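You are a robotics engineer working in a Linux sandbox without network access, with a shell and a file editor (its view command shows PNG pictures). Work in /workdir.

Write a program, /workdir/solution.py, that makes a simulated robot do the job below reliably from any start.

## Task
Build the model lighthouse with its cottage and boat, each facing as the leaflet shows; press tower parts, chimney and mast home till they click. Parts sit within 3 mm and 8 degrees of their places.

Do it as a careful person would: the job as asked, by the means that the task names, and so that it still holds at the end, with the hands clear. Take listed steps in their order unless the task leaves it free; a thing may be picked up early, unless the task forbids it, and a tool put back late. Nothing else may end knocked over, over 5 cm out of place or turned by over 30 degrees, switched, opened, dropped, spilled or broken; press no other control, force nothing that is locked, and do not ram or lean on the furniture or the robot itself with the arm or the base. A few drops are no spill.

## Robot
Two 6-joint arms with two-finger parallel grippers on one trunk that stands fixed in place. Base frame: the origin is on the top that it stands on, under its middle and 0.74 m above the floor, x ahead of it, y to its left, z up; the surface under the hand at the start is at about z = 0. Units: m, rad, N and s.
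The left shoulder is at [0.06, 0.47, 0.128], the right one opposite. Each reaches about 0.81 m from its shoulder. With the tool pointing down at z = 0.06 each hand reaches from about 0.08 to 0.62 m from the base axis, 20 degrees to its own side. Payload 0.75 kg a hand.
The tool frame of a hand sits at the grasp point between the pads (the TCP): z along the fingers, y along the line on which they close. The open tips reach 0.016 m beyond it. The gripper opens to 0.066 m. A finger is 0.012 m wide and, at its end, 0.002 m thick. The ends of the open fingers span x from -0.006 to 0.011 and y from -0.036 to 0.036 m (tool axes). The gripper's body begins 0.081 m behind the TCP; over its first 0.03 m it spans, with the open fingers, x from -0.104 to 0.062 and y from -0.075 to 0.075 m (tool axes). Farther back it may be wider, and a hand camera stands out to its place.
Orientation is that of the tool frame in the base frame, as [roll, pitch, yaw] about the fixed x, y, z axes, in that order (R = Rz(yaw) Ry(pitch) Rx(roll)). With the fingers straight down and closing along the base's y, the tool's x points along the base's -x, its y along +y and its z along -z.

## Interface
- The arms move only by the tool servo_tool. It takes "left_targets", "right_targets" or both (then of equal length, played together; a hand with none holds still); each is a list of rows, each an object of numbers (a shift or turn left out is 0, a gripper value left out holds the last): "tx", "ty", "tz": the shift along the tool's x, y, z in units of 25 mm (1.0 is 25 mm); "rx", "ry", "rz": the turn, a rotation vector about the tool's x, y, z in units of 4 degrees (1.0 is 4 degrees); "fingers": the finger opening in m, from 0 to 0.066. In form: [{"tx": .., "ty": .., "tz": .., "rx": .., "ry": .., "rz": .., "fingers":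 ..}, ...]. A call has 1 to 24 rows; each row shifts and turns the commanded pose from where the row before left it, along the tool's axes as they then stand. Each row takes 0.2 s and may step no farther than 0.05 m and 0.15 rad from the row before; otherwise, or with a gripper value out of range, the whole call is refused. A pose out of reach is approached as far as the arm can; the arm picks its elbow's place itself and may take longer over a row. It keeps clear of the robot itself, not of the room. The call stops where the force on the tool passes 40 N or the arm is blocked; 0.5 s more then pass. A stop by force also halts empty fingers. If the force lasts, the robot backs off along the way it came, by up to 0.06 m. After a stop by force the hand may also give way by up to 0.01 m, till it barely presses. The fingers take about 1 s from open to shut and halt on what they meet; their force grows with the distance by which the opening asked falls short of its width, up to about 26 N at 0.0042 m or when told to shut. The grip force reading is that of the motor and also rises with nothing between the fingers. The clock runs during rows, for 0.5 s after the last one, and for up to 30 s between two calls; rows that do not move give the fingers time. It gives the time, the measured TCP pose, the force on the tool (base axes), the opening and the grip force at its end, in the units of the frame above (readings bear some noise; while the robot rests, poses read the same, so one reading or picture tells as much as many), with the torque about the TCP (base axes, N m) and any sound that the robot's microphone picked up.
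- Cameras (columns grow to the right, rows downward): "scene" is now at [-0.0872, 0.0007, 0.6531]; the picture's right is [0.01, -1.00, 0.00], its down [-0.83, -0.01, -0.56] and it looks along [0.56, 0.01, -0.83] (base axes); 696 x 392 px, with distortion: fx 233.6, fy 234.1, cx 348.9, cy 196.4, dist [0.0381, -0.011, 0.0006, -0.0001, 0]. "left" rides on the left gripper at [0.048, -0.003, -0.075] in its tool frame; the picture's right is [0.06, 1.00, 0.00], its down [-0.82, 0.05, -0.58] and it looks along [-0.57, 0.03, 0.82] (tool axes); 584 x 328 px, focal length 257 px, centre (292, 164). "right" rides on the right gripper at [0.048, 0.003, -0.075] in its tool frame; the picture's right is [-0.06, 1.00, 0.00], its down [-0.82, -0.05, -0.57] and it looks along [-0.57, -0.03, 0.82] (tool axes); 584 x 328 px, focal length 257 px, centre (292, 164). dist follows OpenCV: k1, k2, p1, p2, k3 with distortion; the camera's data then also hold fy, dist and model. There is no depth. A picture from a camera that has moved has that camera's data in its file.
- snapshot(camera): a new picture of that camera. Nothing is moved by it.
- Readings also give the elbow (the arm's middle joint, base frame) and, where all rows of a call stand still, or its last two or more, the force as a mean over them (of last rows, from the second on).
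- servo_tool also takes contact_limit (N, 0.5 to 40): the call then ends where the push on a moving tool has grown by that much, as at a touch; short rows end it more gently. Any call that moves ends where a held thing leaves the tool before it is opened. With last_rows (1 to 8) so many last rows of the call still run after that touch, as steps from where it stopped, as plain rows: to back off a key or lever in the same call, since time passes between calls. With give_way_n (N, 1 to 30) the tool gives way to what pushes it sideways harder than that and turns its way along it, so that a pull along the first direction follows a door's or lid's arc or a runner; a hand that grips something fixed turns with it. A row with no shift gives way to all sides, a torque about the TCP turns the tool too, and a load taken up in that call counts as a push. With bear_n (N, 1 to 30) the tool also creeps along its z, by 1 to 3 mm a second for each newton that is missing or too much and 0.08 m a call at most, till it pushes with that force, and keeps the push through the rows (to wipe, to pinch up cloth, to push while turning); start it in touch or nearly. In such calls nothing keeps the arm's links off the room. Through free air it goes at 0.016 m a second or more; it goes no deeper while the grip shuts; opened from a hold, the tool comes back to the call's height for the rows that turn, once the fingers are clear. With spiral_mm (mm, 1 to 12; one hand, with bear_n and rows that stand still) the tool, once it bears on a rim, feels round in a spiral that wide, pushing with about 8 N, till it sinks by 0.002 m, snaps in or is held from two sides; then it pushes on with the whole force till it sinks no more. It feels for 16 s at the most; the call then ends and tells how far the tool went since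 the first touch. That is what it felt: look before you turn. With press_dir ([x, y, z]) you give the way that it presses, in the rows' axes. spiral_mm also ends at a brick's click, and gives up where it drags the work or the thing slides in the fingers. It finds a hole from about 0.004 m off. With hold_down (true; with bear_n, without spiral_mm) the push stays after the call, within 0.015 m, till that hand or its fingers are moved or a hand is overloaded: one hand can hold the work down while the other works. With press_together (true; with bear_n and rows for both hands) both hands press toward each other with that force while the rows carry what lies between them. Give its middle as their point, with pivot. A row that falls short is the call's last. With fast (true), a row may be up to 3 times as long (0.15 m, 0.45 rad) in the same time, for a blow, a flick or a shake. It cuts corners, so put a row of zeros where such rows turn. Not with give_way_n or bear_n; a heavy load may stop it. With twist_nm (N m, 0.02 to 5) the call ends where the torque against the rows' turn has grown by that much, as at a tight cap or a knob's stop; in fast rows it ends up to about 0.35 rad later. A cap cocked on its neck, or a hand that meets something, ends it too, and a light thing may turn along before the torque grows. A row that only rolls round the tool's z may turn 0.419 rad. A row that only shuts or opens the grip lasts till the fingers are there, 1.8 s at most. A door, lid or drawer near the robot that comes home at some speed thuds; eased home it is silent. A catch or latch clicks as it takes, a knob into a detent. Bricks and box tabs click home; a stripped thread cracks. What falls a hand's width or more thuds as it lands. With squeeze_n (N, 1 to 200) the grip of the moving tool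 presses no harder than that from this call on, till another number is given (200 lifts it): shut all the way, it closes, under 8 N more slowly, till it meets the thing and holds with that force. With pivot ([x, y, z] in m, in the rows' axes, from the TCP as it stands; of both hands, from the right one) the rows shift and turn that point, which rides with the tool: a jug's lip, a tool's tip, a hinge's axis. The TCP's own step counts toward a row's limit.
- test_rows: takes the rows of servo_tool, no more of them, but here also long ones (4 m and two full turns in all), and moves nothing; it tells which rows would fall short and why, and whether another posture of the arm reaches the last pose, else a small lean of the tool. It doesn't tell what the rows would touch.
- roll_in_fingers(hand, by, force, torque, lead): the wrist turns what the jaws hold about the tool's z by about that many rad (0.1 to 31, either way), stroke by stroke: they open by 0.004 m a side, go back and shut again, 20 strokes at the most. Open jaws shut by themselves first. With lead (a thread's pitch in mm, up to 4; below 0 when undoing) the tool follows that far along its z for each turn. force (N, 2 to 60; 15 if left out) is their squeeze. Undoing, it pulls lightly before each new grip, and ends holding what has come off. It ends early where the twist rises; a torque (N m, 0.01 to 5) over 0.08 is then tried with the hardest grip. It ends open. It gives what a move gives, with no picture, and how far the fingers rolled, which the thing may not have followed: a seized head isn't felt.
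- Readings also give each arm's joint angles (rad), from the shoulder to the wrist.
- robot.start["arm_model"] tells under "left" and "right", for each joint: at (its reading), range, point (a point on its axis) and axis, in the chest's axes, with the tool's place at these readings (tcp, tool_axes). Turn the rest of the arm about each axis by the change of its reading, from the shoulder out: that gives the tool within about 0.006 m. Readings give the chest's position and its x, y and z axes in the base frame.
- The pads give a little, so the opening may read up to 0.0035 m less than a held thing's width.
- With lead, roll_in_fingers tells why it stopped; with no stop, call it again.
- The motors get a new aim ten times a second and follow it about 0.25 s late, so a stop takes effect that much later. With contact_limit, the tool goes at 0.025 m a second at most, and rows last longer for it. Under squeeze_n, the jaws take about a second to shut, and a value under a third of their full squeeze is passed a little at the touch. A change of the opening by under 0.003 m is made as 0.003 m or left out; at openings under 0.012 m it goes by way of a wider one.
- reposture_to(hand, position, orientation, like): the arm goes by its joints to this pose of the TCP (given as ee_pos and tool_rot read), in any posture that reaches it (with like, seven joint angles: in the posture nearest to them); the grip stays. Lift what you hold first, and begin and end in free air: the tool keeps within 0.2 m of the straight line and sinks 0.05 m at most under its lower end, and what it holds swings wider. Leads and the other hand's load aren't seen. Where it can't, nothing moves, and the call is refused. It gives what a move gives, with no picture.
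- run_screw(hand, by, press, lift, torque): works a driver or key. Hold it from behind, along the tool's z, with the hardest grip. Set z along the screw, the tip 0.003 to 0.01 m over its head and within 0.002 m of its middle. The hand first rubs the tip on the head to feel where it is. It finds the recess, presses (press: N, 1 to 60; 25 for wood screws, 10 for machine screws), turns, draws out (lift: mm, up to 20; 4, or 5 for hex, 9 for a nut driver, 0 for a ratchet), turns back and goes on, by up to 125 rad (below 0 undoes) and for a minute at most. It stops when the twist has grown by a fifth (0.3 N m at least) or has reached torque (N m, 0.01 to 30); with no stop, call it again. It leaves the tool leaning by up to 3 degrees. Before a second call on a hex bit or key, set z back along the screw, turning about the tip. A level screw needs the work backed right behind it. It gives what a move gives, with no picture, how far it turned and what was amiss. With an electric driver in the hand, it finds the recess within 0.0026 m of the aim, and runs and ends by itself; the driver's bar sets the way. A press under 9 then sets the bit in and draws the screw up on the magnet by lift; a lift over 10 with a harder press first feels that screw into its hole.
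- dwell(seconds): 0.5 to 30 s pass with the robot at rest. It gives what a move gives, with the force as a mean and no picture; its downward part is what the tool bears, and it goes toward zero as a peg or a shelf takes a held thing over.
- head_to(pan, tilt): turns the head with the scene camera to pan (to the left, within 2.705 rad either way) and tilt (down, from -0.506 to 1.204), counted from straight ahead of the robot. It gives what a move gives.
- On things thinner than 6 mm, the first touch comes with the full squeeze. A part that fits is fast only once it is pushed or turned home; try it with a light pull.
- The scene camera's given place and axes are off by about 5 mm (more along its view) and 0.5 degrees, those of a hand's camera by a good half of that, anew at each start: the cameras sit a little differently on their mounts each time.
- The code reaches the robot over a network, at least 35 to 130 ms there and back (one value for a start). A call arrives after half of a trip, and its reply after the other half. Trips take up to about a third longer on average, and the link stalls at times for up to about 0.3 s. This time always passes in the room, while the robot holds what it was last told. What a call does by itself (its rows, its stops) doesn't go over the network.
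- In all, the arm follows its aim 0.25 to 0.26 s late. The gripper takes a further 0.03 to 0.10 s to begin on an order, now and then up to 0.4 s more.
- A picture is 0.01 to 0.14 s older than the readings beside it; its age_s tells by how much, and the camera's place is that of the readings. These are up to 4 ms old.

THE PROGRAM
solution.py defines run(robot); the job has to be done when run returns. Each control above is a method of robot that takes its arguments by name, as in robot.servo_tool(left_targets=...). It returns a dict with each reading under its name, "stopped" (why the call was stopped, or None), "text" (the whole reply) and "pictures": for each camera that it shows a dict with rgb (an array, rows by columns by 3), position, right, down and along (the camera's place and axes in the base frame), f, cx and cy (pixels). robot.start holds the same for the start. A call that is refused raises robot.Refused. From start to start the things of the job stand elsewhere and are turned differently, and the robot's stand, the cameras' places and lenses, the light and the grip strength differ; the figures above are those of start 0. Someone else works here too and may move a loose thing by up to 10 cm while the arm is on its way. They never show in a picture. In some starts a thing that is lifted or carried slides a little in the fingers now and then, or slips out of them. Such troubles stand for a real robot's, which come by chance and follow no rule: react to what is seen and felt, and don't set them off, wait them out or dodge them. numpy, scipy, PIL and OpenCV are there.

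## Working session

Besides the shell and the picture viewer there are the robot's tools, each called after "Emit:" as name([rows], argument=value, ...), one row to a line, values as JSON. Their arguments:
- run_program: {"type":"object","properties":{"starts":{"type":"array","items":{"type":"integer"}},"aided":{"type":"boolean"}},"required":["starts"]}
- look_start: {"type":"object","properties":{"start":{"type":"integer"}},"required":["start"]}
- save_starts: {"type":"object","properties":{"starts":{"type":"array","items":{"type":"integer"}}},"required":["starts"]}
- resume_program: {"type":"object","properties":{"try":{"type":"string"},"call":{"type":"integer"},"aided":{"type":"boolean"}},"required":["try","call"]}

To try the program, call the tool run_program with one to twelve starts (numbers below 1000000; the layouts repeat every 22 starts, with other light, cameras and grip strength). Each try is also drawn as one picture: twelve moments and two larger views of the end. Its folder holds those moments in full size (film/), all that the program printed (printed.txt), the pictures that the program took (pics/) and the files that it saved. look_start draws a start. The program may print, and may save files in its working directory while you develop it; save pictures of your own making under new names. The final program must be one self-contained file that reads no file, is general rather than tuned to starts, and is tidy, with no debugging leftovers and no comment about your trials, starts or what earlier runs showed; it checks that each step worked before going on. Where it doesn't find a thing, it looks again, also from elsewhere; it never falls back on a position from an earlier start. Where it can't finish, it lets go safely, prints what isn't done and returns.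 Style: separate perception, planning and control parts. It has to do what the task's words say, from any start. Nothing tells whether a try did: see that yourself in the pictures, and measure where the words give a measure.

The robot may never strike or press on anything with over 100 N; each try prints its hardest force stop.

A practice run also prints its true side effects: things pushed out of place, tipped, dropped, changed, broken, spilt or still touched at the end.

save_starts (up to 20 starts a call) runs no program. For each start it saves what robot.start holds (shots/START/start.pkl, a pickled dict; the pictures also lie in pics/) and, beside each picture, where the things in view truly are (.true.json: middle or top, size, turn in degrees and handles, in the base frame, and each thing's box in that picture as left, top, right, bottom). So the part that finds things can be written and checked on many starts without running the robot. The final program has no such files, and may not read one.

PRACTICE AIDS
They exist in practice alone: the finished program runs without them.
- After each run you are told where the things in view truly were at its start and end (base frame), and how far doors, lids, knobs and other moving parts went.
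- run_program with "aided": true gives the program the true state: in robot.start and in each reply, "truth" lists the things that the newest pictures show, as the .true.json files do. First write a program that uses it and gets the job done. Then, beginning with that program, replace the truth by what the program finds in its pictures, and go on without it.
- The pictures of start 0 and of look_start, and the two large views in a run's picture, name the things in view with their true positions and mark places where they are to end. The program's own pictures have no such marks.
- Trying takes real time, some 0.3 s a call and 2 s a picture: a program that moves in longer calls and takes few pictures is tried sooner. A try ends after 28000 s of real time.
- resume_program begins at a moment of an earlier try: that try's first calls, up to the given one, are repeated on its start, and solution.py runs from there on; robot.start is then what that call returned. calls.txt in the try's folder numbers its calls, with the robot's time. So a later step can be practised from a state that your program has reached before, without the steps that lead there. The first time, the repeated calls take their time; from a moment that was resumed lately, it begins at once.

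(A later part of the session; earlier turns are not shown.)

```bash
cd /workdir; cat src/80_scout.py src/60_room.py
```

```text
# ======================================================================================
# Control: looking around
# ======================================================================================

HEAD_POSES = ((0, 0.9), (0.3, 0.75), (-0.3, 0.75), (0, 1.15), (0, 0.55))    # pan and tilt
SEARCH_PLACES = ((0.62, 0.25), (0.65, 0.05), (0.42, 0.3), (0.38, 0.05), (0.42, -0.3), (0.62, -0.3), (0.65, -0.1),
                 (0.5, 0.5), (0.25, 0.2), (0.25, -0.2), (0.5, -0.5))
STANDINGS = ((0.2, spread(1.5 * MM, 3 * DEG)), (1, spread(3 * MM, 7 * DEG)), (1, spread(6 * MM, 18 * DEG)))    # share of the peg's height, doubt
FACING_EVIDENCE = 800    # in pixels times log odds
PARKED = np.array([0.0, -0.25, 1.55, 0, 1.3, 0])


def oblique_and_new(target, shots, slant=35 * DEG, fronts=np.zeros((1, 3))):
    """Rates lines of sight: best are those at a slant, well apart from the earlier shots' and against the fronts."""
    earlier = np.reshape([shot.sight(target) for shot in shots], (-1, 3))

    def merit(sights):
        apart = np.arccos(np.clip(sights @ earlier.T, -1, 1)).min(1, initial=1.2)
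        return 3 * apart - ((np.arccos(-sights[:, 2]) - slant) / (18 * DEG)) ** 2 + 9 * np.maximum(-sights @ fronts.T, 0).mean(1)
    return merit


class Scout:
    """Takes the cameras where they are needed, and keeps the world up to date."""

    def __init__(self, robot, world, arms):
        self.robot, self.world, self.arms = robot, world, arms
        self.blanks = {kind: [] for kind in PARTS}    # places where a close look didn't find a part

    def park(self, side):
        if np.abs(self.arms[side].tool.joints - PARKED).max() > 0.15:
            self.arms[side].travel(PARKED)

    def call(self, side):
        """Gives an arm the table to itself."""
        if not self.world.held(OTHER[side]):
            self.park(OTHER[side])
        return self.arms[side]

    def overview(self, pan, tilt):
        self.world.hear(self.robot.head_to(pan=pan, tilt=tilt))
        return View(self.world.hear(self.robot.snapshot(camera="scene"))["pictures"]["scene"])

    def spot(self, view, kind, names, allowed):
        """Looks for large things of one kind in a picture of the whole table."""
        world = self.world
        for guess in [] if all(map(world.knows, names)) else guess_places(world, [view], kind, [np.eye(4)], allowed, len(names) + 1):
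            wanted = [name for name in names if not world.knows(name)]
            if wanted and guess.score > 0.38 and not taken(world, kind, guess.pose):
                world.put(wanted[0], kind, guess.pose, resting_doubt(kind, guess.pose, 10 * MM, 1.5 * DEG))
        return all(map(world.knows, names))

    def survey_table(self):
        """Finds the leaflet's stand, gets the arms out of the picture, and finds the island, the trays and any clutter."""
        world = self.world
        for pose in HEAD_POSES:
            if world.knows("leaflet") or self.spot(self.overview(*pose), KINDS["leaflet"], ["leaflet"], lambda places: places[:, 0] < 0.45):
                break
        for side in SIDES:
            self.park(side)
        for pose in HEAD_POSES:
            view = self.overview(*pose)
            if self.spot(view, KINDS["island"], ["island"], in_workspace):
                world.ground.survey(view, world.present(), world.things["island"].middle())
                complete = self.spot(view, KINDS["tray"], ["first tray", "second tray"], lambda places: world.ground.firm(places, 0.08))
                world.ground.survey(view, world.present(), world.things["island"].middle())
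                if complete:
                    return
        if not world.knows("island"):
            raise Trouble("the island isn't to be seen")

    def look(self, arm, things, shifted=()):
        """Takes a picture and fits things in it, in this order; shifted tells how far some may have been shifted."""
        shot = arm.shoot()
        for thing in dict.fromkeys(things):
            self.world.sight(shot, thing, dict(shifted).get(thing))
        return shot

    def visit(self, sides, target, distance, merit):
        """Takes a hand's camera to a view of a target; gives the arm, or None."""
        plan = plan_view(self.world, [side for side in sides if not self.world.held(side)], target, distance, merit)
        if plan is None:
            return None
        arm = self.call(plan[0])
        if self.world.openings[arm.side] < WIDE_OPEN - 0.004:
            arm.grip(WIDE_OPEN)
        with suppress(Trouble):
            arm.travel(plan[1])
            return arm
        return None

    def survey_kit(self):
        """Looks at the island and the trays with both hands, which also shows where the hands truly are."""
        self.find_fixtures()
        fixtures, shots = [thing for thing in self.world.present() if thing.kind.name in ("island", "tray")], []
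        for side in SIDES:
            for thing in fixtures:
                if thing.kind.name == "island" or thing.placed()[1, 3] * SHOULDER[side][1] > 0:
                    target, earlier = thing.placed()[:3, 3], []
                    for _ in range(2):
                        arm = self.visit([side], target, 0.16 + 0.85 * thing.kind.mesh.radius, oblique_and_new(target, earlier))
                        if arm is not None:
                            earlier.append(self.look(arm, [thing] + [other for other in fixtures if other is not thing]))
                    shots += earlier
        for thing in fixtures:
            thing.lost = not any(shot.qualities.get(thing.name, 0) > 0.6 for shot in shots)
            if thing.lost:
                raise Trouble(f"the {thing.name} isn't where it seemed to be")
        return shots

    def landmarks(self, place, but=None):
        """The known things around a place by which a camera can tell where it is, the island first."""
        things = [thing for thing in self.world.near(place, 0.13) if thing is not but and thing.kind.name != "leaflet"]
        return [self.world.things["island"]] + things[:7]

    def audit(self, shot):
        """Gives the things that matter which a shot should show, but doesn't. Loose ones are lost, fitted ones suspect."""
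        gone = [thing for thing in shot.absent
                if (thing.kind.on or thing.kind.large) and (thing.parent is None or (thing.home and not thing.kind.clicks))]
        for thing in gone:
            thing.lost, thing.suspect, thing.home = not thing.home, thing.home, False
        return gone

    def possible(self, kind, places):
        """Whether a part is worth looking for at these places."""
        blanks = np.reshape(self.blanks[kind], (-1, 1, 3))
        reach = np.min([norm((places - SHOULDER[side])[:, :2]) for side in SIDES], 0)
        return self.world.ground.firm(places, 0) & (reach > 0.22) & (norm((places - blanks)[..., :2]) > 0.02).all(0)

    def take_stock(self):
        """Finds all parts; those that aren't clear from afar get a closer look."""
        world = self.world
        for thing, score in identify(world, world.views(self.survey_kit()), first_rests, self.possible, (0.55, 0.4)).items():
            if score < 0.55:
                self.examine(thing)
        self.search(first_rests)
        for thing in world.present():
            if thing.kind.stand and thing.upright():
                place = thing.placed()[:3, 3] * (1, 1, 0)
                world.put(thing.kind.stand, KINDS[thing.kind.stand], frame(place + UP * world.floor(place[None])), spread(MM, DEG), thing)

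    def examine(self, thing):
        """Looks at a loose piece from close by till it is clear how it lies and faces, or that it isn't there."""
        world, kind, shots, fronts, place = self.world, thing.kind, [], np.zeros((1, 3)), thing.middle()
        thing.faced = False
        for _ in range(6):
            arm = self.visit(SIDES, place, 0.15, oblique_and_new(place, shots, 40 * DEG, fronts))
            if arm is None:
                break
            shots.append(self.look(arm, self.landmarks(place, thing)))
            if len(shots) <= 2:
                score = recognise(world, world.views(shots), thing, place)
                if thing.lost or (len(shots) == 1 and (score < 0.6 or not thing.upright())):
                    continue
            elif thing.lost:
                break
            if kind.facings > 1 and thing.upright():
                poses, scores = facings(world, world.views(shots), thing)
                likely = poses[scores > -FACING_EVIDENCE]
                thing.pose, fronts = poses[scores.argmax()], -likely[:, :3, 1]
                thing.faced = (likely[:, :3, 0] @ thing.pose[:3, 0]).min() > np.cos(12 * DEG)
            if (world.sight(shots[-1], thing) or 0) > GOOD_FIT and (thing.faced or kind.facings == 1 or not thing.upright()):
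                break
        thing.lost |= not shots
        thing.examined = not thing.lost
        if thing.lost:
            self.blanks[kind].append(place)

    def inspect(self, thing):
        """Looks from two sides how a piece stands at its place. It is lost if it isn't there."""
        world, shots, place = self.world, [], self.world.own_seat(thing)[:3, 3]
        if world.clicked(thing):
            return world.reseat(thing, 0, STANDINGS[0][1])
        thing.lost, thing.suspect, thing.home = True, False, False
        for _ in range(2):
            arm = self.visit(SIDES, place, 0.17, oblique_and_new(place, shots, 60 * DEG))
            if arm is None:
                break
            shots.append(self.look(arm, self.landmarks(place)))
            for height, doubt in STANDINGS if thing.lost else ():
                world.reseat(thing, height * thing.kind.depth * MM, doubt)
                thing.lost = (world.sight(shots[-1], thing) or 0) < GOOD_FIT
                if not thing.lost:
                    break
            else:
                world.sight(shots[-1], thing) if thing.known() else None
        if any(shot.qualities.get(thing.name, 1) < SURE_FIT for shot in shots):
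            reconsider(world, world.views(shots), thing)
        thing.examined = not thing.lost

    def accept(self, thing):
        """Enters that a piece sits in its place."""
        world, support = self.world, self.world.things[thing.kind.on]
        play = (0.15 * DEG, 0.15 * DEG, 1.5 * DEG) if thing.kind.clicks else (0.3 * DEG, 0.3 * DEG, 3 * DEG)
        world.belief.measure(thing, support, world.own_seat(thing), np.linalg.inv(spread(0.3 * MM, play)))
        thing.home, thing.suspect = True, False

    def review(self):
        """Looks again at the pieces that no click holds. Those that have left their places become suspect."""
        world = self.world
        for root in [kind for kind in PARTS if kind.on == "island" and not kind.clicks]:
            things = [thing for thing in world.fitted() if stack(thing.kind)[0] is root and not thing.kind.clicks]
            place = things[-1].middle()
            arm = self.visit(SIDES, place, 0.19, oblique_and_new(place, [], 50 * DEG))
            if arm is not None:
                shot = self.look(arm, self.landmarks(place) + things, dict.fromkeys(things, STANDINGS[1][1]))
                for thing in things:
                    if thing in shot.absent or not world.sits(thing):
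                        thing.home, thing.suspect = False, True

    def search(self, resting):
        """Looks for the missing parts: around the places where they were last seen, and then all over the table."""
        world, shots, lasts, visits = self.world, [], {}, Counter()
        places = [np.array([x, y, 0]) for x, y in SEARCH_PLACES]
        while places:
            missing = [kind for kind in PARTS if not world.knows(kind.name)]
            if not missing:
                return
            for kind in missing:
                if kind.name in world.things and not self.blanks[kind]:
                    lasts.setdefault(kind, world.things[kind.name].middle() * (1, 1, 0))
            kind = min(missing, key=lambda kind: visits[kind] + 3 * (kind not in lasts))
            places.sort(key=lambda place: norm(place - lasts.get(kind, place)))
            target = lasts[kind] if kind in lasts and visits[kind] < 3 else places.pop(0)
            visits[kind] += 1
            arm = self.visit(SIDES, target, 0.26, oblique_and_new(target, shots[-2:], 25 * DEG))
            if arm is not None:
                shots.append(self.look(arm, self.landmarks(target)))
                self.audit(shots[-1])
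                self.find_fixtures()
                thresholds = (0.5, 0.2) if len(shots) > 1 else (0.6,)
                for thing in identify(world, world.views(shots[-2:]), resting, self.possible, thresholds):
                    self.examine(thing)

    def find_fixtures(self):
        """Finds the island and the trays again if any of them has been moved."""
        moved = [thing for thing in self.world.things.values() if thing.lost and thing.kind.large]
        if moved:
            self.survey_table()
        for thing in moved:
            target, shots = thing.middle(), []
            for _ in range(2 * thing.known()):
                arm = self.visit(SIDES, target, 0.3, oblique_and_new(target, shots))
                if arm is not None:
                    shots.append(self.look(arm, [thing] + self.landmarks(target)))
            if not thing.known():
                del self.world.things[thing.name]

    def find_missing(self):
        self.find_fixtures()
        for _ in range(2):
            self.blanks = {kind: [] for kind in PARTS}
            self.search(rests)
        for kind in PARTS:
            if not self.world.knows(kind.name):
                raise GiveUp(f"the {kind.name} isn't to be found")
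# ======================================================================================
# Planning: what is in the way
# ======================================================================================

FAR = 0.04    # wider gaps aren't told apart
LEEWAY = np.array([0.1, 0.07, 0.1, 0.2, 0.08, 0.2])    # plans keep so far from the limits of the joints if they can

# Balls that fill the links of an arm: x, y, z and radius
UPPER_BALLS = np.array([(0, 0, z, 28) for z in (100, 140, 180, 220, 255)] + [(0, 0, 290, 48), (60, 0, 300, 56)]) * MM
FORE_BALLS = np.array([(0, 0, 55, 45), (0, 0, 105, 34), (0, 0, 150, 34), (0, 0, 200, 38), (0, 0, 250, 38), (0, 0, 300, 42)]) * MM
HAND_BALLS = np.array([(0, 0, -165, 40), (0, 0, -130, 40), (-82, 0, -115, 32), (-50, 0, -122, 30)] + [
    (x, y * side, z, radius) for side in (1, -1)
    for x, y, z, radius in ((46, 9, -90, 20), (0, 22, -105, 32), (0, 57, -98, 26), (10, 69, -87, 8), (-10, 69, -87, 8))]) * MM
FINGER_BALLS = np.array([(2.5 + x * side, y, z, radius) for side in (1, -1) for x, y, z, radius in (
    (5, 1, 15, 1), (5, 2.3, 9, 2.5), (5.7, 5, 0, 4), (6, 5.5, -12, 6), (7, 8, -27, 9), (8, 11, -45, 12), (8, 14, -65, 16),
    (8, 11, -10, 3.5), (9.5, 15.5, -20, 4.5), (11, 19.5, -31, 5.5), (12.5, 23.5, -43, 6.5))]) * MM


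def hand_balls(opening):
    finger = FINGER_BALLS + (0, opening / 2, 0, 0)
    return np.vstack([HAND_BALLS, finger, finger * (1, -1, 1, 1)])


@lru_cache
def piece_balls(kind):
    points = kind.mesh.scatter(50)[0]
    return np.c_[points, np.full(len(points), 0.15 * kind.mesh.radius)]


def carried(pose, balls):
    centres = apply(pose, balls[:, :3])
    return np.concatenate([centres, np.broadcast_to(balls[:, 3:], centres.shape[:-1] + (1,))], -1)


def arm_balls(tool, joints, hand):
    """The balls of an arm at these joint readings; hand are those that ride with the tool."""
    return np.concatenate([carried(link, balls) for link, balls in zip(tool.links_at(joints), (UPPER_BALLS, FORE_BALLS, hand))], -2)


def arm_solids(tool):
    upper, fore, hand = tool.links_at(tool.joints)
    return [block(70, 90, 0, 335, pose=upper), block(84, 100, -45, 340, radius=40, pose=fore),
            block(170, 150, -170, -70, (-20, 0), 40, hand), block(40, 100, -70, 18, pose=hand)]


class Room:
    """Everything that one arm has to keep clear of."""

    def __init__(self, world, without=(), arm=None):
        self.ground, self.groups = world.ground, []
        for thing in world.present():
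            if thing not in without:
                self.add([(thing.placed() @ pose, half, radius) for pose, half, radius in thing.kind.solids])
        for shoulder in SHOULDER.values():
            self.add([drum(110, 0, 90, shoulder[:2] / MM)])
        self.add([block(400, 500, 0, 900, (-180, 0))])
        if arm is not None:
            self.add(arm_solids(world.tools[arm]))

    def add(self, solids):
        middles = np.array([pose[:3, 3] for pose, _, _ in solids])
        extents = np.array([np.abs(pose[:3, :3]) @ half for pose, half, _ in solids])
        self.groups.append(((middles - extents).min(0), (middles + extents).max(0),
                            [(inverse(pose), half, radius) for pose, half, radius in solids]))

    def gaps(self, balls):
        """How far each ball is from the nearest obstacle."""
        points, radii = balls[..., :3].reshape(-1, 3), balls[..., 3].ravel()
        distances = np.minimum(self.ground.distance(points), FAR + radii)
        lows, highs = points.T - distances, points.T + distances
        for low, high, solids in self.groups:
            near = np.flatnonzero(((highs > low[:, None]) & (lows < high[:, None])).all(0))
            for to_solid, half, radius in solids if len(near) else ():
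                outside = np.abs(apply(to_solid, points[near])) - half
                beside = norm(np.maximum(outside[:, :2] + radius, 0)) - radius
                distances[near] = np.minimum(distances[near], np.hypot(np.maximum(beside, 0), np.maximum(outside[:, 2], 0)))
        return (distances - radii).reshape(balls.shape[:-1])


def riding_balls(world, side):
    """The balls of a hand as it is now, and of what it holds."""
    held = [carried(thing.pose, piece_balls(thing.kind)) for thing in world.held(side)]
    return np.vstack([hand_balls(world.openings[side]), *held])


def shortfall(value, wanted, span):
    return (np.maximum(wanted - value, 0) / span) ** 2


def strain(joints):
    """How awkward a posture is; infinite where it is beyond the limits."""
    cost = (shortfall(joints[..., 2], 0.95, 0.3) + shortfall(joints[..., 4], 0.65, 0.25) + shortfall(-joints[..., 4], -1.7, 0.3)
            + 0.15 * joints[..., 3] ** 2 + 0.05 * joints[..., 5] ** 2
            + shortfall(np.minimum(joints - LOWEST, HIGHEST - joints), LEEWAY, LEEWAY / 5).sum(-1))
    return np.where(within_range(joints), cost, np.inf)


# ======================================================================================
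# Planning: paths
# ======================================================================================

TRAVEL = np.array([0.5, 0.5, 0.4, 0.2, 0.2, 0.1])    # about so far the hand moves with each radian of a joint


def between(start, end, step=0.012):
    return np.linspace(start, end, int(np.abs(end - start) @ TRAVEL / step) + 2)


def plan_path(world, side, goal, margin=0.02):
    """Joint angles to go through to reach the goal. The margin is kept except close to both ends."""
    tool, room, hand = world.tools[side], Room(world, world.held(side), OTHER[side]), riding_balls(world, side)
    ends = arm_balls(tool, np.array([tool.joints, goal]), hand)
    end_gaps = room.gaps(ends)

    def free(path):
        balls = arm_balls(tool, path, hand)
        needed = (end_gaps[:, None] + 0.25 * norm(balls[..., :3] - ends[:, None, :, :3])).min(0)
        return (room.gaps(balls) > np.minimum(needed, margin) - 2 * MM).all(1)

    if free(between(tool.joints, goal)).all():
        return [goal]
    random = np.random.default_rng(0)
    for scatter in (0.5, 1, 2):
        nodes = tool.joints + np.clip(random.uniform(-0.3, 1.3, (150, 1)), 0, 1) * (goal - tool.joints)
        nodes += scatter * random.random((150, 1)) * random.normal((0, -0.6, 0.2, 0, 0, 0), (0.25, 0.4, 0.5, 0.3, 0.4, 0.2), (150, 6))
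        nodes = np.vstack([tool.joints, goal, nodes[within_range(nodes) & free(nodes)][:70]])
        lengths, checked = norm((nodes[:, None] - nodes) * TRAVEL) + 0.03, set()
        for _ in range(400):
            total, next_node = dijkstra(lengths, indices=1, return_predecessors=True)
            if np.isinf(total[0]):
                break
            route = [0]
            while route[-1] != 1:
                route.append(next_node[route[-1]])
            for a, b in zip(route, route[1:]):
                if (a, b) not in checked and not free(between(nodes[a], nodes[b])).all():
                    lengths[a, b] = lengths[b, a] = np.inf
                    break
                checked.add((a, b))
            else:
                return list(nodes[route[1:]])
    if margin > 0.008:
        return plan_path(world, side, goal, margin / 2)
    raise Trouble(f"there is no free path for the {side} arm")


# ======================================================================================
# Planning: viewpoints
# ======================================================================================

CLEAR_RAY = np.array([-0.42, 0, 0.907])    # in the tool frame: along it the hand's camera looks out between open fingertips


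def plan_view(world, sides, target, distance, merit, margin=0.025):
    """The arm and the joint angles for a look at a target; merit rates lines of sight. None if there is no way."""
    azimuths, leans = np.meshgrid(np.arange(0, 360, 15) * DEG, np.arange(-40, 56, 7.5) * DEG)
    rotations = np.tile(leaning(azimuths.ravel(), leans.ravel()), (3, 1, 1))
    scales = np.repeat([1, 1.25, 1.6], azimuths.size)
    sights = rotations @ CLEAR_RAY
    eyes = target - sights * (distance * scales)[:, None]
    best = (np.inf, None)
    for side in sides:
        tool, room = world.tools[side], Room(world, world.held(side), OTHER[side] if world.held(OTHER[side]) else None)
        joints = tool.joints_for(frame(eyes - rotations @ world.mounts[side][:3, 3], rotations))
        cost = 0.3 * strain(joints) + 2 * (scales - 1) - merit(sights) + 0.5 * norm((joints - tool.joints) * TRAVEL)
        fit = np.flatnonzero(np.isfinite(cost))
        if len(fit):
            clear = room.gaps(arm_balls(tool, joints[fit], riding_balls(world, side))).min(1) > margin
            line = np.linspace(eyes[fit], target - sights[fit] * 0.06, 16, axis=1)
            hidden = room.gaps(np.pad(line, ((0, 0), (0, 0), (0, 1)), constant_values=0.008)).min(1) < 0
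            cost = np.where(clear, cost[fit] + 3 * hidden, np.inf)
            if cost.min() < best[0]:
                best = (cost.min(), (side, joints[fit[cost.argmin()]]))
    return best[1]
```

```bash
cd /workdir; cat src/55_world.py src/58_search.py
```

```text
# ======================================================================================
# Perception: the world
# ======================================================================================

def reading(reply, side):
    return frame(reply[side + "_ee_pos"], Rotation.from_euler("xyz", reply[side + "_tool_rot"]).as_matrix())


def joints_in(reply, side):
    """The joint angles; the pose is read more finely than the joints are."""
    coarse, fine = np.delete(reply[side + "_joint angles"], 2), backward(side, reading(reply, side))
    return fine if np.abs(fine - coarse).max() < 0.03 else coarse


@dataclass(eq=False)
class Shot:
    """A hand camera's picture with the state of its arm."""
    view: View
    side: str
    joints: np.ndarray
    qualities: dict = field(default_factory=dict)    # of the fit of each thing
    absent: list = field(default_factory=list)       # the things that should show plainly, but don't

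    def sight(self, target):
        return unit(target - self.view.pose[:3, 3])


class Ground:
    """A map of the table: how far each place is from its edge, and from clutter that lies on it."""

    CELL, CLUTTER_TOP = 0.005, 0.15

    def __init__(self):
        self.low = WORKSPACE[0] - WORKSPACE[1] - 0.2
        self.shape = np.rint(2 * (WORKSPACE[1] + 0.2) / self.CELL).astype(int)
        self.inland, self.room = np.ones(self.shape), np.ones(self.shape)

    def survey(self, view, things, middle):
        """Maps the table that has these things on it and lies around the middle."""
        places = np.pad(np.moveaxis(np.indices(self.shape), 0, -1) * self.CELL + self.low, ((0, 0), (0, 0), (0, 1)))
        edges = [table_edge(view, (middle[0] + 0.07, 0, 0), 0, 0.5)]
        edges += [table_edge(view, (WORKSPACE[0, 0], SHOULDER[side][1], 0), -SENSE[side] * 90 * DEG, 0.3) for side in SIDES]
        self.inland = np.min([distance - places @ outward for outward, distance in edges], 0)
        pixels = view.pixels(places)
        free = view.usable & ~view.cover([apply(thing.placed(), thing.kind.mesh.hull) for thing in things], 2)
        oddness = norm((view.lookup(view.tones(), pixels) - PALETTE["table"][:3]) / (0.12, 0.16, 1))
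        own = (np.min([norm(places - SHOULDER[side]) for side in SIDES], 0) < 0.24) | (places[..., 0] < 0.15)
        clutter = opened((self.inland > 0) & view.lookup(free, pixels) & (oddness > 2.5) & ~own, 13)
        clutter |= np.abs(places[..., 1]) > WORKSPACE[1, 1] + 0.12
        self.room = np.minimum(cv2.distanceTransform((~clutter).astype("u1"), cv2.DIST_L2, 5) * self.CELL, 1)

    def cells(self, points):
        return tuple(np.clip(np.rint((points[:, :2] - self.low) / self.CELL).astype(int), 0, self.shape - 1).T)

    def distance(self, points):
        """How far points are from the table and the clutter on it."""
        return np.minimum(points[:, 2], np.hypot(self.room[self.cells(points)], np.maximum(points[:, 2] - self.CLUTTER_TOP, 0)))

    def firm(self, points, margin):
        return self.inland[self.cells(points)] > margin


def table_edge(view, start, azimuth, half_length):
    """The line, going out from a start toward about this azimuth, at which the table's warm colour ends: its normal and its distance."""
    axes, distances = turn(2, azimuth + np.arange(-9, 9.1, 1.5) * DEG), np.arange(0, 0.5, 0.005)
    lines = np.stack(np.meshgrid(distances, np.arange(-half_length, half_length, 0.01), 0, indexing="ij"), -1)[:, :, 0]
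    inner, outer = (view.lookup(view.tones(), view.pixels((lines + (gap, 0, 0)) @ np.swapaxes(axes, 1, 2)[:, None] + start))
                    for gap in (-0.012, 0.012))
    steps = np.clip((inner - outer) @ (1, -1, 0), -0.25, 0.25).mean(-1)
    angle, distance = np.unravel_index(steps.argmax(), steps.shape)
    return axes[angle, :, 0], distances[distance] + axes[angle, :, 0] @ start


def opened(mask, width):
    """The parts of a mask that are at least so many cells wide."""
    return cv2.morphologyEx(mask.astype("u1"), cv2.MORPH_OPEN, cv2.getStructuringElement(cv2.MORPH_ELLIPSE, (width, width))) > 0


class World:
    """What is known about the things on the table, the arms and their cameras."""

    def __init__(self, start):
        self.belief, self.things, self.ground = Belief(), {}, Ground()
        self.tools = {side: Tool(self.belief, side, joints_in(start, side)) for side in SIDES}
        self.openings = {side: start[side + "_opening"] for side in SIDES}
        self.casts = {side: [] for side in SIDES}
        self.clicks = 0        # the joints that have snapped home and not popped out
        self.pops = 0          # the joints that have popped out since all were last shut
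        self.mounts = {side: inverse(reading(start, side)) @ View(start["pictures"][side]).pose for side in SIDES}
        self.cameras = {side: Node(self.belief, self.mounts[side], MOUNT_DOUBT, self.tools[side]) for side in SIDES}

    def put(self, name, kind, pose, covariance, beside=None):
        """Enters a thing, or gives a known one a fresh place. The covariance may be relative to another node."""
        if name not in self.things:
            self.things[name] = Thing(self.belief, name, kind, pose, covariance)
        thing = self.things[name]
        thing.pose, thing.parent, thing.lost = pose if beside is None else inverse(beside.placed()) @ pose, beside, False
        self.belief.reset(thing.slots, np.zeros((6, 6)))
        self.belief.attach(thing, None, covariance)
        return thing

    def loosen(self, thing, noise):
        """Allows for a thing having shifted by so much (base frame)."""
        self.belief.attach(thing, thing.parent, noise)

    def hear(self, reply):
        sounds = reply.get("heard") or ""
        self.clicks += sounds.count("snap") - sounds.count("pop")
        self.pops += sounds.count("pop")
        return reply

    def fitted(self):
        return [self.things[kind.name] for kind in PARTS if kind.name in self.things and self.things[kind.name].home]

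    def undone(self, *more):
        """How many joints of the fitted pieces, and of any more, have yet to click."""
        return sum(thing.kind.clicks for thing in {*more, *self.fitted()}) - self.clicks

    def clicked(self, thing):
        return thing.kind.clicks and self.undone(thing) <= 0

    def present(self):
        return [thing for thing in self.things.values() if thing.known()]

    def knows(self, name):
        return name in self.things and self.things[name].known()

    def held(self, side):
        return [thing for thing in self.present() if thing.parent is self.tools[side]]

    def covered(self, thing):
        return any(other.parent is thing for other in self.present())

    def near(self, place, reach):
        """The things within reach of a place, nearest first."""
        distances = {thing: norm(thing.middle() - place) - thing.kind.mesh.radius for thing in self.present()}
        return sorted((thing for thing in distances if distances[thing] < reach), key=distances.get)

    def seat(self, kind):
        """Where a piece belongs."""
        return self.things[kind.on].placed() @ frame(np.array(kind.seat) * MM)

    def own_seat(self, thing):
        """Of the poses in which a piece sits in its place, the one nearest to how it is turned now."""
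        kind = thing.kind
        seats = self.seat(kind) @ frame(rotation=turn(2, np.arange(0, 360, 1 if kind.round else 360 / kind.fold) * DEG))
        if kind.reversible:
            seats = np.r_[seats, seats @ frame(2 * kind.mesh.middle, turn(1, np.pi))]
        return seats[(seats[:, :3, :3] * thing.placed()[:3, :3]).sum((1, 2)).argmax()]

    def misfit(self, thing):
        """How far the lower end of a piece is from its place, and how far the piece is tilted and turned."""
        place, seat = self.seat(thing.kind)[:3, 3], self.own_seat(thing)
        return np.r_[apply(thing.placed() @ inverse(seat), place) - place, difference(thing.placed(), seat)[3:]]

    def sits(self, thing, height=2.6 * MM, tilt=6 * DEG):
        """Whether a piece is on its peg, no more than so high over its place and so much tilted."""
        miss = self.misfit(thing)
        return norm(miss[:2]) < 2.8 * MM and miss[2] < height and norm(miss[3:5]) < tilt and abs(miss[5]) < 7.5 * DEG

    def on_peg(self, thing):
        return self.sits(thing, (thing.kind.depth - 2) * MM) or self.sits(thing, (thing.kind.depth - 4) * MM, 16 * DEG)

    def reseat(self, thing, height, covariance):
        """Supposes a piece to be at a height over its place."""
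        support = self.things[thing.kind.on]
        thing.pose, thing.parent = inverse(support.placed()) @ shifted(self.own_seat(thing), UP * height), support
        thing.lost = False
        self.belief.reset(thing.slots, covariance)

    def floor(self, points):
        """The height of the table, tray, island or fitted piece under points."""
        heights = np.zeros(len(points))
        for thing in self.present():
            base = sum(kind.seat[2] for kind in stack(thing.kind)) * MM
            for pose, half, radius in thing.kind.solids if thing.home or thing.kind.name in ("tray", "island") else ():
                if half[:2].min() > (0.006 if thing.home else 0.02):
                    outside = np.abs(apply(inverse(thing.placed() @ pose), points)[:, :2]) - half[:2]
                    heights = np.maximum(heights, (base + pose[2, 3] + half[2]) * (norm(np.maximum(outside + radius, 0)) <= radius))
        return heights

    def bodies(self, without=None):
        return [(thing.kind.mesh, thing.placed()) for thing in self.present() if thing is not without]

    def take(self, picture, side):
        """Makes a shot of a hand camera's picture, with the fingers masked."""
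        view, tool = View(picture, self.casts[side]), self.tools[side]
        joints = backward(side, view.pose @ inverse(self.mounts[side]))
        if np.abs(joints - tool.joints).max() < 0.05:
            tool.note(joints)
        view.pose = self.cameras[side].placed()
        view.usable &= ~view.cover([apply(tool.placed(), cloud) for cloud in finger_hulls(self.openings[side])], 2)
        return Shot(view, side, tool.joints)

    def views(self, shots):
        """The views of shots, placed by what is now known about the arms."""
        for shot in shots:
            shot.view.pose = self.tools[shot.side].at(shot.joints) @ self.cameras[shot.side].pose
        return [shot.view for shot in shots]

    def match(self, view, camera, thing, slack=0):
        """Fits a thing in a view. Gives None if it is out of sight."""
        pose, matrix = self.belief.relative(thing, camera)
        bodies = [(thing.kind.mesh, pose)] + self.bodies(thing)
        outline = view.outline(bodies)
        length = 0 if outline is None else len(outline.points) * outline.gap
        if length < 30 or (length < 150 and outline.share < 0.2):
            return None
        held = thing.parent is camera.parent    # the looks at a held piece share their errors, and the hand shades it
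        prior = matrix @ self.belief.covariance @ matrix.T + (1 + 2 * held) * view.bias(thing.kind.mesh, pose, outline) + slack
        fit = register(view, bodies, prior, outline)
        if fit is None:
            return None
        colours = 1 if held else colour_match(view, [(thing.kind.mesh, fit.pose)] + bodies[1:]) / 0.45
        found = Match(matrix, prior, difference(fit.pose, pose), fit.information,
                      fit.quality * np.clip(colours, 0.6 * thing.kind.mesh.pale, 1), outline.share)
        if surprise(found.step, prior) > 30:
            found.quality = 0.0
        return found

    def sight(self, shot, thing, slack=None):
        """Fits a thing in a shot and learns from it; slack is how far it may have been shifted since it was last seen.

        Gives the quality of the fit, or None if the thing is out of sight.
        """
        view, camera = shot.view, self.cameras[shot.side]
        view.pose = camera.placed()
        found = self.match(view, camera, thing)
        if found is None:
            return None
        freer = None if slack is None else self.match(view, camera, thing, slack)
        if freer and surprise(freer.step, found.prior) > 14:
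            steady = thing.parent is camera.parent and found.quality > thing.clarity - 0.06
            lead = 0.2 if steady and surprise(freer.step - found.step, found.prior) > 14 else -0.03
            if freer.quality > max(found.quality + lead, GOOD_FIT):
                self.loosen(thing, slack)
                found = self.match(view, camera, thing) or found
        if found.quality > GOOD_FIT:
            self.belief.absorb(found.matrix, found.prior, found.step, found.information)
            view.pose, thing.clarity = camera.placed(), found.quality
        shot.qualities[thing.name] = found.quality
        if found.quality < thing.faintest and found.share > 0.45:
            shot.absent.append(thing)
        return found.quality


@dataclass
class Match:
    matrix: np.ndarray          # how the thing's pose, judged from the camera, depends on the state
    prior: np.ndarray
    step: np.ndarray            # from the expected pose to the one that fits
    information: np.ndarray
    quality: float
    share: float                # how much of the thing's edges is in sight


MOUNT_DOUBT = spread(1.6 * MM, 0.25 * DEG)
# ======================================================================================
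# Perception: finding things whose place isn't known
# ======================================================================================

@dataclass(eq=False)
class Guess:
    kind: Kind
    pose: np.ndarray
    score: float
    level: bool = True    # it lies on level ground

    def doubt(self, shift, angle):
        return resting_doubt(self.kind, self.pose, shift, angle) if self.level else spread(shift + MM, angle)


def resting_doubt(kind, pose, shift, angle):
    """The covariance of a pose on level ground."""
    spins = kind.round and abs(pose[2, 2]) > 0.99
    return spread((shift, shift, 0.4 * MM), (0.15 * DEG, 0.15 * DEG, 0.1 * DEG if spins else angle))


def orientations(kind, rest, step):
    """A resting pose turned all round, with the piece's middle over the origin."""
    rest = shifted(rest, -apply(rest, kind.mesh.middle) * (1, 1, 0))
    upright = abs(rest[2, 2]) > 0.99
    angles = [0] if kind.round and upright else np.arange(0, 360 / (kind.fold if upright else 1 + kind.reversible), step)
    return frame(rotation=turn(2, np.array(angles) * DEG)) @ rest


def sampled(view, mask, seen, materials):
    """For points in a camera's frame: how much they look like the materials, and how much that counts."""
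    index = np.clip(np.rint(view.project(seen)), 0, view.size - 1).astype(int)
    weight = mask[index[..., 1], index[..., 0]] / np.maximum(norm(seen), 0.2) ** 2
    return view.likeness()[materials, index[..., 1], index[..., 0]], weight


def paint_scores(views, masks, mesh, pose, places):
    """How well the colours agree with a body in this pose, shifted to each of the places."""
    points, normals, paint = mesh.scatter(60)
    points, normals = apply(pose, points), normals @ pose[:3, :3].T
    total, weight = np.zeros(len(places)), np.full(len(places), 8.0)
    for view, mask in zip(views, masks):
        seen = apply(inverse(view.pose), places)[:, None] + points @ view.pose[:3, :3]
        likeness, shown = sampled(view, mask, seen, paint)
        shown *= np.maximum(-(unit(seen) * (normals @ view.pose[:3, :3])).sum(-1), 0)
        total += (shown * likeness).sum(1)
        weight += shown.sum(1)
    return total / weight


def blob_scores(views, masks, mesh, middles):
    """How much a small body's main colours show at these points, and how much around them."""
    main = np.flatnonzero(np.bincount(mesh.paint, mesh.areas) > 0.2 * mesh.areas.sum())
    ring = turn(2, np.arange(6) * 60 * DEG)[:, 0] * (1.2 * mesh.radius + 3 * MM)
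    totals, weights = np.zeros((2, len(middles))), np.ones((2, len(middles)))
    for view, mask in zip(views, masks):
        seen = apply(inverse(view.pose), middles)
        likeness, shown = sampled(view, mask, seen, main[:, None])
        totals[0] += likeness.max(0) * shown
        weights[0] += shown
        some = np.flatnonzero(shown)
        likeness, shown = sampled(view, mask, seen[some, None] + ring, main[:, None, None])
        totals[1, some] += (likeness.max(0) * shown).sum(1)
        weights[1, some] += shown.sum(1)
    return totals / weights


def colour_peaks(world, views, masks, kind, poses, allowed, count):
    """The places on the ground where the colours suit a piece best, each as a score and the poses that suit it."""
    mesh, small = kind.mesh, not kind.large
    places = ground_grid(np.clip(mesh.radius / 8, 2.5 * MM, 20 * MM))
    places = places[allowed(places)]
    around = np.zeros(len(places))
    if small:
        places[:, 2] = world.floor(places)
        within, around = blob_scores(views, masks, mesh, places + apply(poses[0], mesh.middle))
        order = np.argsort(around - within)[:1200]
        order = order[within[order] - around[order] > 0.1]
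        places, around = places[order], around[order]
    if not len(places):
        return []
    scores, peaks = np.array([paint_scores(views, masks, mesh, pose, places) for pose in poses]) - 0.7 * around, []
    while len(peaks) < count and scores.max() > 0.15:
        near = norm(places - places[scores.max(0).argmax()]) < 0.8 * mesh.radius + 5 * MM
        local = np.where(near, scores, 0)
        best = [index for index in np.argsort(-local.max(1))[:8 if small else None] if local[index].max() > 0.75 * local.max()]
        peaks.append((local.max(), [shifted(poses[index], places[local[index].argmax()]) for index in best]))
        scores[:, near] = 0
    return peaks


def appraise(world, views, kind, poses, level):
    """Fits a piece from rough poses at one place, and judges it by edges and colours in all views."""
    others, mesh = world.bodies(), kind.mesh
    outlines = [(view, view.outline([(mesh, poses[0])] + others)) for view in views]
    weights = {view: outline.share ** 2 * np.sqrt(len(outline.points) * outline.gap)
               for view, outline in outlines if outline is not None and outline.share > 0.25}
    ranked = sorted(weights, key=weights.get, reverse=True)[:3]
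    guesses = [Guess(kind, pose, 0.0, level) for pose in poses]
    for rank, view in enumerate(ranked):
        for guess in guesses:
            bodies = [(mesh, guess.pose)] + others
            outline = view.outline(bodies)
            doubt = guess.doubt(3 * MM, 3 * DEG) if rank else guess.doubt(3 * MM + mesh.radius / 10, 9 * DEG)
            fit = None if outline is None else register(view, bodies, doubt, outline)
            if fit is not None:
                merit = fit.quality * np.sqrt(colour_match(view, [(mesh, fit.pose)] + others))
                guess.score += merit * weights[view] / sum(weights[view] for view in ranked)
                guess.pose = guess.pose if rank else fit.pose
        guesses = sorted(guesses, key=lambda guess: -guess.score)[:3]
    return guesses[0]


def guess_places(world, views, kind, resting, allowed, count=3, level=True):
    """The best few explanations of the views by a piece in one of these resting poses. A lost one may lie on the model."""
    def guesses_on(grounds, allowed, most):
        known = [apply(thing.placed(), thing.kind.mesh.hull) for thing in world.present() if thing.kind.name not in grounds]
        masks = [view.usable & ~view.cover(known) for view in views]
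        peaks = [peak for rest in resting for peak in colour_peaks(world, views, masks, kind, orientations(kind, rest, 20), allowed, count)]
        return [appraise(world, views, kind, poses, level) for _, poses in sorted(peaks, key=lambda peak: -peak[0])[:most]]

    if kind.on and kind.name in world.things:
        guesses = guesses_on(["tray", "island"], lambda places: allowed(places) & ~built_over(world, places), 14)
        guesses += guesses_on(["tray", "island", *(thing.name for thing in world.fitted())],
                              lambda places: allowed(places) & built_over(world, places), 5)
        guesses = [guess for guess in guesses if built_over(world, apply(guess.pose, kind.mesh.scatter(60)[0])).mean() < 0.2]
    else:
        guesses = guesses_on(["tray"], allowed, 14)
    if kind.large:    # a fit across a large thing can agree with two or three of its sides
        variants = [frame((x, y, 0), turn(2, angle)) for x in (0, -0.025, 0.025) for y in (0, -0.025, 0.025) for angle in (0, np.pi / 2)]
        guesses = [appraise(world, views, kind, [guess.pose @ variant], level) for guess in guesses for variant in variants]
    return sorted(guesses, key=lambda guess: -guess.score)


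def built_over(world, points):
    """Whether points lie in or under fitted pieces."""
    return world.floor(points) > np.maximum(points[:, 2] + 4 * MM, (ROCK_TOP + 1) * MM)


def footprint(kind, pose):
    return cv2.convexHull(apply(pose, kind.mesh.hull)[:, :2].astype("f4") / MM)


def taken(world, kind, pose):
    """Whether a known thing of a piece's own sort stands on the ground that the piece would take up."""
    own = footprint(kind, pose)
    others = [footprint(thing.kind, thing.placed()) for thing in world.present()
              if thing.parent is None and (thing.kind.large if kind.large else thing.kind.on)]
    return any(cv2.intersectConvexConvex(own, other)[0] > (0.06 if kind.large else 0.3) * min(cv2.contourArea(own), cv2.contourArea(other))
               for other in others)


def first_rests(kind):
    """How a piece is laid out at first: upright, and one that tips easily also on its side."""
    return [shifted(rests(kind)[0], UP * 3 * MM * (kind.stand == "holder"))] + rests(kind)[1:] * (kind.name == "chimney")


def nearest_rest(kind, pose):
    """The resting pose that has the same side down as this pose."""
    return max(rests(kind), key=lambda rest: -abs(rest[2, 2] - pose[2, 2]) if kind.round else rest[2, :3] @ pose[2, :3])


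def grounded(world, kind, pose):
    """The pose nearest to this one in which a piece rests on the ground."""
    spins = turn(2, np.arange(0, 360, 2 if kind.lathed else 360 // kind.fold) * DEG)
    ups = np.vstack([rest[2, :3] @ spins * (1, 1, sign) for rest in rests(kind) for sign in (1, -1)[:1 + kind.reversible]])
    rotation = Rotation.align_vectors(UP, pose[:3, :3] @ ups[(ups @ pose[2, :3]).argmax()])[0].as_matrix() @ pose[:3, :3]
    middle = apply(pose, kind.mesh.middle)
    height = world.floor(middle[None])[0] - (kind.mesh.hull @ rotation[2]).min()
    return frame(np.r_[(middle - rotation @ kind.mesh.middle)[:2], height], rotation)


def enter(world, guess):
    return world.put(guess.kind.name, guess.kind, guess.pose, guess.doubt(2 * MM, 5 * DEG), world.things["island"])


def identify(world, views, resting, allowed, thresholds):
    """Enters the missing pieces that the views show, the clearest first. Gives them with their scores."""
    scores = {}
    for least in thresholds:
        guesses = [guess for kind in PARTS if not world.knows(kind.name)
                   for guess in guess_places(world, views, kind, resting(kind), lambda places: allowed(kind, places))]
        for guess in sorted(guesses, key=lambda guess: -guess.score):
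            if guess.score > least and not world.knows(guess.kind.name) and not taken(world, guess.kind, guess.pose):
                thing = world.things.get(guess.kind.name)
                if thing is not None and norm(thing.middle() - apply(guess.pose, guess.kind.mesh.middle)) < 0.01:
                    thing.faintest *= 0.6    # it had only been overlooked
                scores[enter(world, guess)] = guess.score
    return scores


def recognise(world, views, thing, place):
    """Settles from close views how a piece lies at a place, trying the likely ways first. It is lost if it isn't there."""
    kind, thing.lost = thing.kind, True
    ways = [(first_rests(kind), True, -0.02), (rests(kind), True, 0.04), (tumbles(kind), False, 0.05)]
    best = appraise(world, views, kind, [grounded(world, kind, thing.placed())], True)
    for resting, level, lead in ways if len(views) > 1 else ways[:1]:
        guesses = guess_places(world, views, kind, resting, lambda places: norm((places - place)[:, :2]) < 0.03, 2, level)
        if guesses and guesses[0].score > best.score + lead:
            best = guesses[0]
        if best.score > 0.68:
            break
    if best.score > (0.38 if best.level else 0.44):
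        enter(world, best)
    return best.score


def reconsider(world, views, thing):
    """Tries whether the views are better explained by a piece that stands askew at its place."""
    kind, seat, lost, thing.lost = thing.kind, world.own_seat(thing), thing.lost, True
    steps = [np.r_[UP * height * MM, turn(2, azimuth * DEG)[:, 0] * 18 * DEG]
             for height in (kind.depth / 2, kind.depth) for azimuth in range(0, 360, 45)]
    askew = appraise(world, views, kind, [nudge(seat, step) for step in steps], False)
    if askew.score > max(appraise(world, views, kind, [thing.placed()], True).score + 0.08, 0.4):
        world.reseat(thing, 0, spread(1.5 * MM, 3 * DEG))
        thing.pose, lost = inverse(thing.parent.placed()) @ askew.pose, False
    thing.lost = lost


def reconsider_held(world, shot, thing, pivot):
    """Tries whether a shot is better explained by a piece that has slid far in the fingers, or turned far between their tips."""
    kind, pose, tool, thing.lost = thing.kind, thing.placed(), thing.parent.placed(), True
    poses = [nudge(frame(pivot), np.r_[0, 0, 0, tool[:3, 1] * angle * DEG]) @ shifted(pose, UP * height * MM - pivot)
             for angle in (0, -20, 20, -40, 40) for height in (0, 9, -9, -18, -27)]
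    slipped = appraise(world, [shot.view], kind, poses, False)
    score = shot.qualities[thing.name] * np.sqrt(colour_match(shot.view, [(kind.mesh, pose)] + world.bodies()))
    thing.lost = False
    if slipped.score > max(score + 0.2, 0.5):
        thing.pose = inverse(tool) @ slipped.pose
        world.loosen(thing, spread(1.5 * MM, 3 * DEG))
        world.sight(shot, thing)


def facings(world, views, thing):
    """The poses in which a piece shows much the same outline, and how well the colours in the views suit each."""
    kind, pose, others = thing.kind, thing.placed(), world.bodies(thing)
    poses = pose @ frame(rotation=turn(2, np.arange(kind.facings) * 2 * np.pi / kind.facings))
    scores = np.zeros(len(poses))
    for view in views:
        grids = [interior(view, [(kind.mesh, pose)] + others, 800) for pose in poses[[0, len(poses) // 2]]]
        pixels = np.vstack([grid[0] for grid in grids])
        if len(pixels) > 20:
            odds = np.array([likelihood(view.lookup(view.tones(), pixels), material) for material in range(len(MATERIALS))])
            odds[0] = odds[:3].max(0)
            odds = np.log(odds / odds[[0, *np.unique(kind.mesh.paint)]].max(0) + 0.02)
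            paints = np.array([view.cast([(kind.mesh, pose)], pixels)[2] for pose in poses])
            scores += odds[paints, np.arange(len(pixels))].sum(1) * grids[0][2] / 2
    return poses, scores - scores.max()
```

```bash
cd /workdir; cat build.py dev/x5.py dev/x9.py; cat dev/t16.py dev/t52.py; cat dev/sm.py
```

```text
"""python3 build.py [extra.py ...]  -> solution.py (src/*.py + extras)"""
import sys,glob
def source(extra=()):
    parts=[open(f).read().strip('\n') for f in sorted(glob.glob('/workdir/src/*.py'))+list(extra)]
    return '\n\n\n'.join(parts)+'\n'
if __name__=='__main__':
    open('/workdir/solution.py','w').write(source(sys.argv[1:]))
CAP=3000; CAP_S=12000
exec(open('/workdir/dev/x_trace.py').read())
RESUME=('042_start81',1233); CAP=1700; CAP_S=1800
exec(open('/workdir/dev/x_trace.py').read())
from t17 import *
def chain(w,k,seat):
    w.things[k.name].faced=True
    th=w.things[k.name]; out=''
    for i in range(6):
        m=plan_move(w,th); out+='*'*(m.thing is not th)+(m.side[0].upper() if m.hold.exact else m.side[0])+"'"*(m.hold.exact and m.hold.cost>0)
        if i==0: q=w.tools[m.side].joints_for(m.source@m.hold.tool); out='(%d e%.2f)'%(lean_of(m.source@m.hold.tool),q[2])*bool(q[2]<.7)+out
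        if m.final: return out,m
        w.put(m.thing.name,m.thing.kind,m.target,spread(MM,DEG))
    raise Trouble
for n in map(int,sys.argv[1:]):
    w,T=setup(n); out=[]
    for k in PARTS:
        seat=seat_of(w,k)
        if k.name in T and (os.environ.get('ALL') or PARTS.index(k)>8):
            t=time.time()
            try:
                c,m=chain(w,k,seat); q=w.tools[m.side].joints_for(m.target@m.hold.tool)
                out.append('%s %s%d'%(k.name[:4]+k.name[-8:-5]*(' ' in k.name),c,round(lean_of(m.target@m.hold.tool)))+' e%.2f'%q[2]*bool(q[2]<.7)+' r%.1f'%q[3]*bool(abs(q[3])>1)+' %.0fs'%(time.time()-t)*(time.time()-t>9))
            except Trouble as e: out.append(k.name+' FAIL')
        w.belief.attach(w.put(k.name,k,seat,spread(MM,DEG)),w.things[k.on],spread(0,0))
    print(n,' | '.join(out),flush=True)
exec(open('/workdir/dev/lib.py').read())
for a in sys.argv[1:]:
    run,n,name=a.split(':'); job=ck(run,int(n)); w=job.world; th=w.things[name]; out=a
    for i in range(6):
        t=time.time()
        try: m=plan_move(w,th)
        except Trouble as e: print(e); break
        qs=[w.tools[m.side].joints_for(P@m.hold.tool) for P in (m.source,m.target)]
        print(a,m.thing.name,m.side,'exact' if m.hold.exact else 'pinch',m.source[:3,3].round(3),'->',m.target[:3,3].round(3),'lean %d %d'%tuple(lean_of(P@m.hold.tool) for P in (m.source,m.target)),qs[0].round(2),qs[1].round(2),'%.0fs'%(time.time()-t))
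        if m.final: break
        w.put(m.thing.name,m.thing.kind,m.target,spread(MM,DEG))
"""one line per move. usage: sm.py runglob [-q: only moves with trouble]"""
import sys,glob,re
quiet='-q' in sys.argv
for d in [d for a in sys.argv[1:] if a[0]!='-' for d in sorted(glob.glob('/workdir/runs/'+a+'*'))]:
    L=open(d+'/log.txt').read().split('\n'); print('#',d.split('/')[-1]); rows=[]; cur=None; low=False
    def ab(s):
        for a,b in(('wide red ring','wrr'),('wide white ring','wwr'),('narrow red ring','nrr'),('narrow white ring','nwr')): s=s.replace(a,b)
        return s
    for l in map(ab,L):
        t=l.split()
        if not t: continue
        if t[0]=='==':
            if t[2] in('fit','set_down') and cur and cur['k']=='pick': cur['s']+=' > %s%s'%('' if t[2]=='fit' else 'DOWN ',t[8]); cur['k']=t[2]; continue
            cur=dict(k=t[2],s='%s '%t[1]+(' '.join([t[3],t[4][0].upper()+t[8]]+[t[5]]*(t[5]!='exact')) if t[2]=='pick' else ' '.join(t[2:4] if t[2]=='examine' else t[2:9])),x='',tries=0,press=0,q=1,bad=False); rows.append(cur)
        elif cur is None: continue
        elif t[0]=='TROUBLE': cur['x']+=' [T%s %s]'%(t[1],' '.join(t[2:])[:70]); cur['bad']=True
        elif t[0]=='REFUSED': cur['x']+=' [REF %s]'%' '.join(t[1:])[:70]; cur['bad']=True
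        elif t[0]=='!!':
            if 'stopped' not in l: cur['x']+=' '+''.join(t[2:])[:20]
        elif t[0]=='sits':
            if not ' True ' in l: cur['x']+=' NOSIT'+l[l.index('['):]; cur['bad']=True
        elif t[0]=='examined': cur['x']+=' '+' '.join(t[1:]); cur['bad']|=t[1]!='True'
        elif t[0]=='recognised': cur['x']+=' '+t[1]
        elif t[0]=='facings': cur['x']+=' m'+t[-1]
        elif t[0]=='look':
            for n,q in re.findall(r'([a-z]+) (\d\.\d\d!?)',l.split('err')[0]):
                if float(q.rstrip('!'))<.4: cur['x']+=' %s@%s:%s'%(n,t[1],q[1:])
        elif t[0]=='Traceback': cur['x']+=' EXC '+[x for x in L if x.strip()][-1][:100]; cur['bad']=True
        elif t[0]=='accept': cur['x']+=' '+' '.join(t[1:]).replace(' owed 0','')
        if len(t)>1 and t[0].isdigit():
            if t[1][:5]=='lower' and not low: cur['tries']+=1
            if t[1][:5]=='press': cur['press']=max(cur['press'],int(t[1][5:]))
            low=t[1][:5]=='lower'
    for r in rows:
        if r['k']=='inspect' and re.match(r' (False|True) .-?0.0 -?0.0 -?0.0 . -?0.0 -?0.0 -?0.0. \[',r['x']): continue
        if not quiet or r['bad'] or r['tries']>2: print(' ',r['s'],('x%d p%d'%(r['tries'],r['press']))*(r['k']=='fit' or r['press']>0),r['x'][:400])
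```

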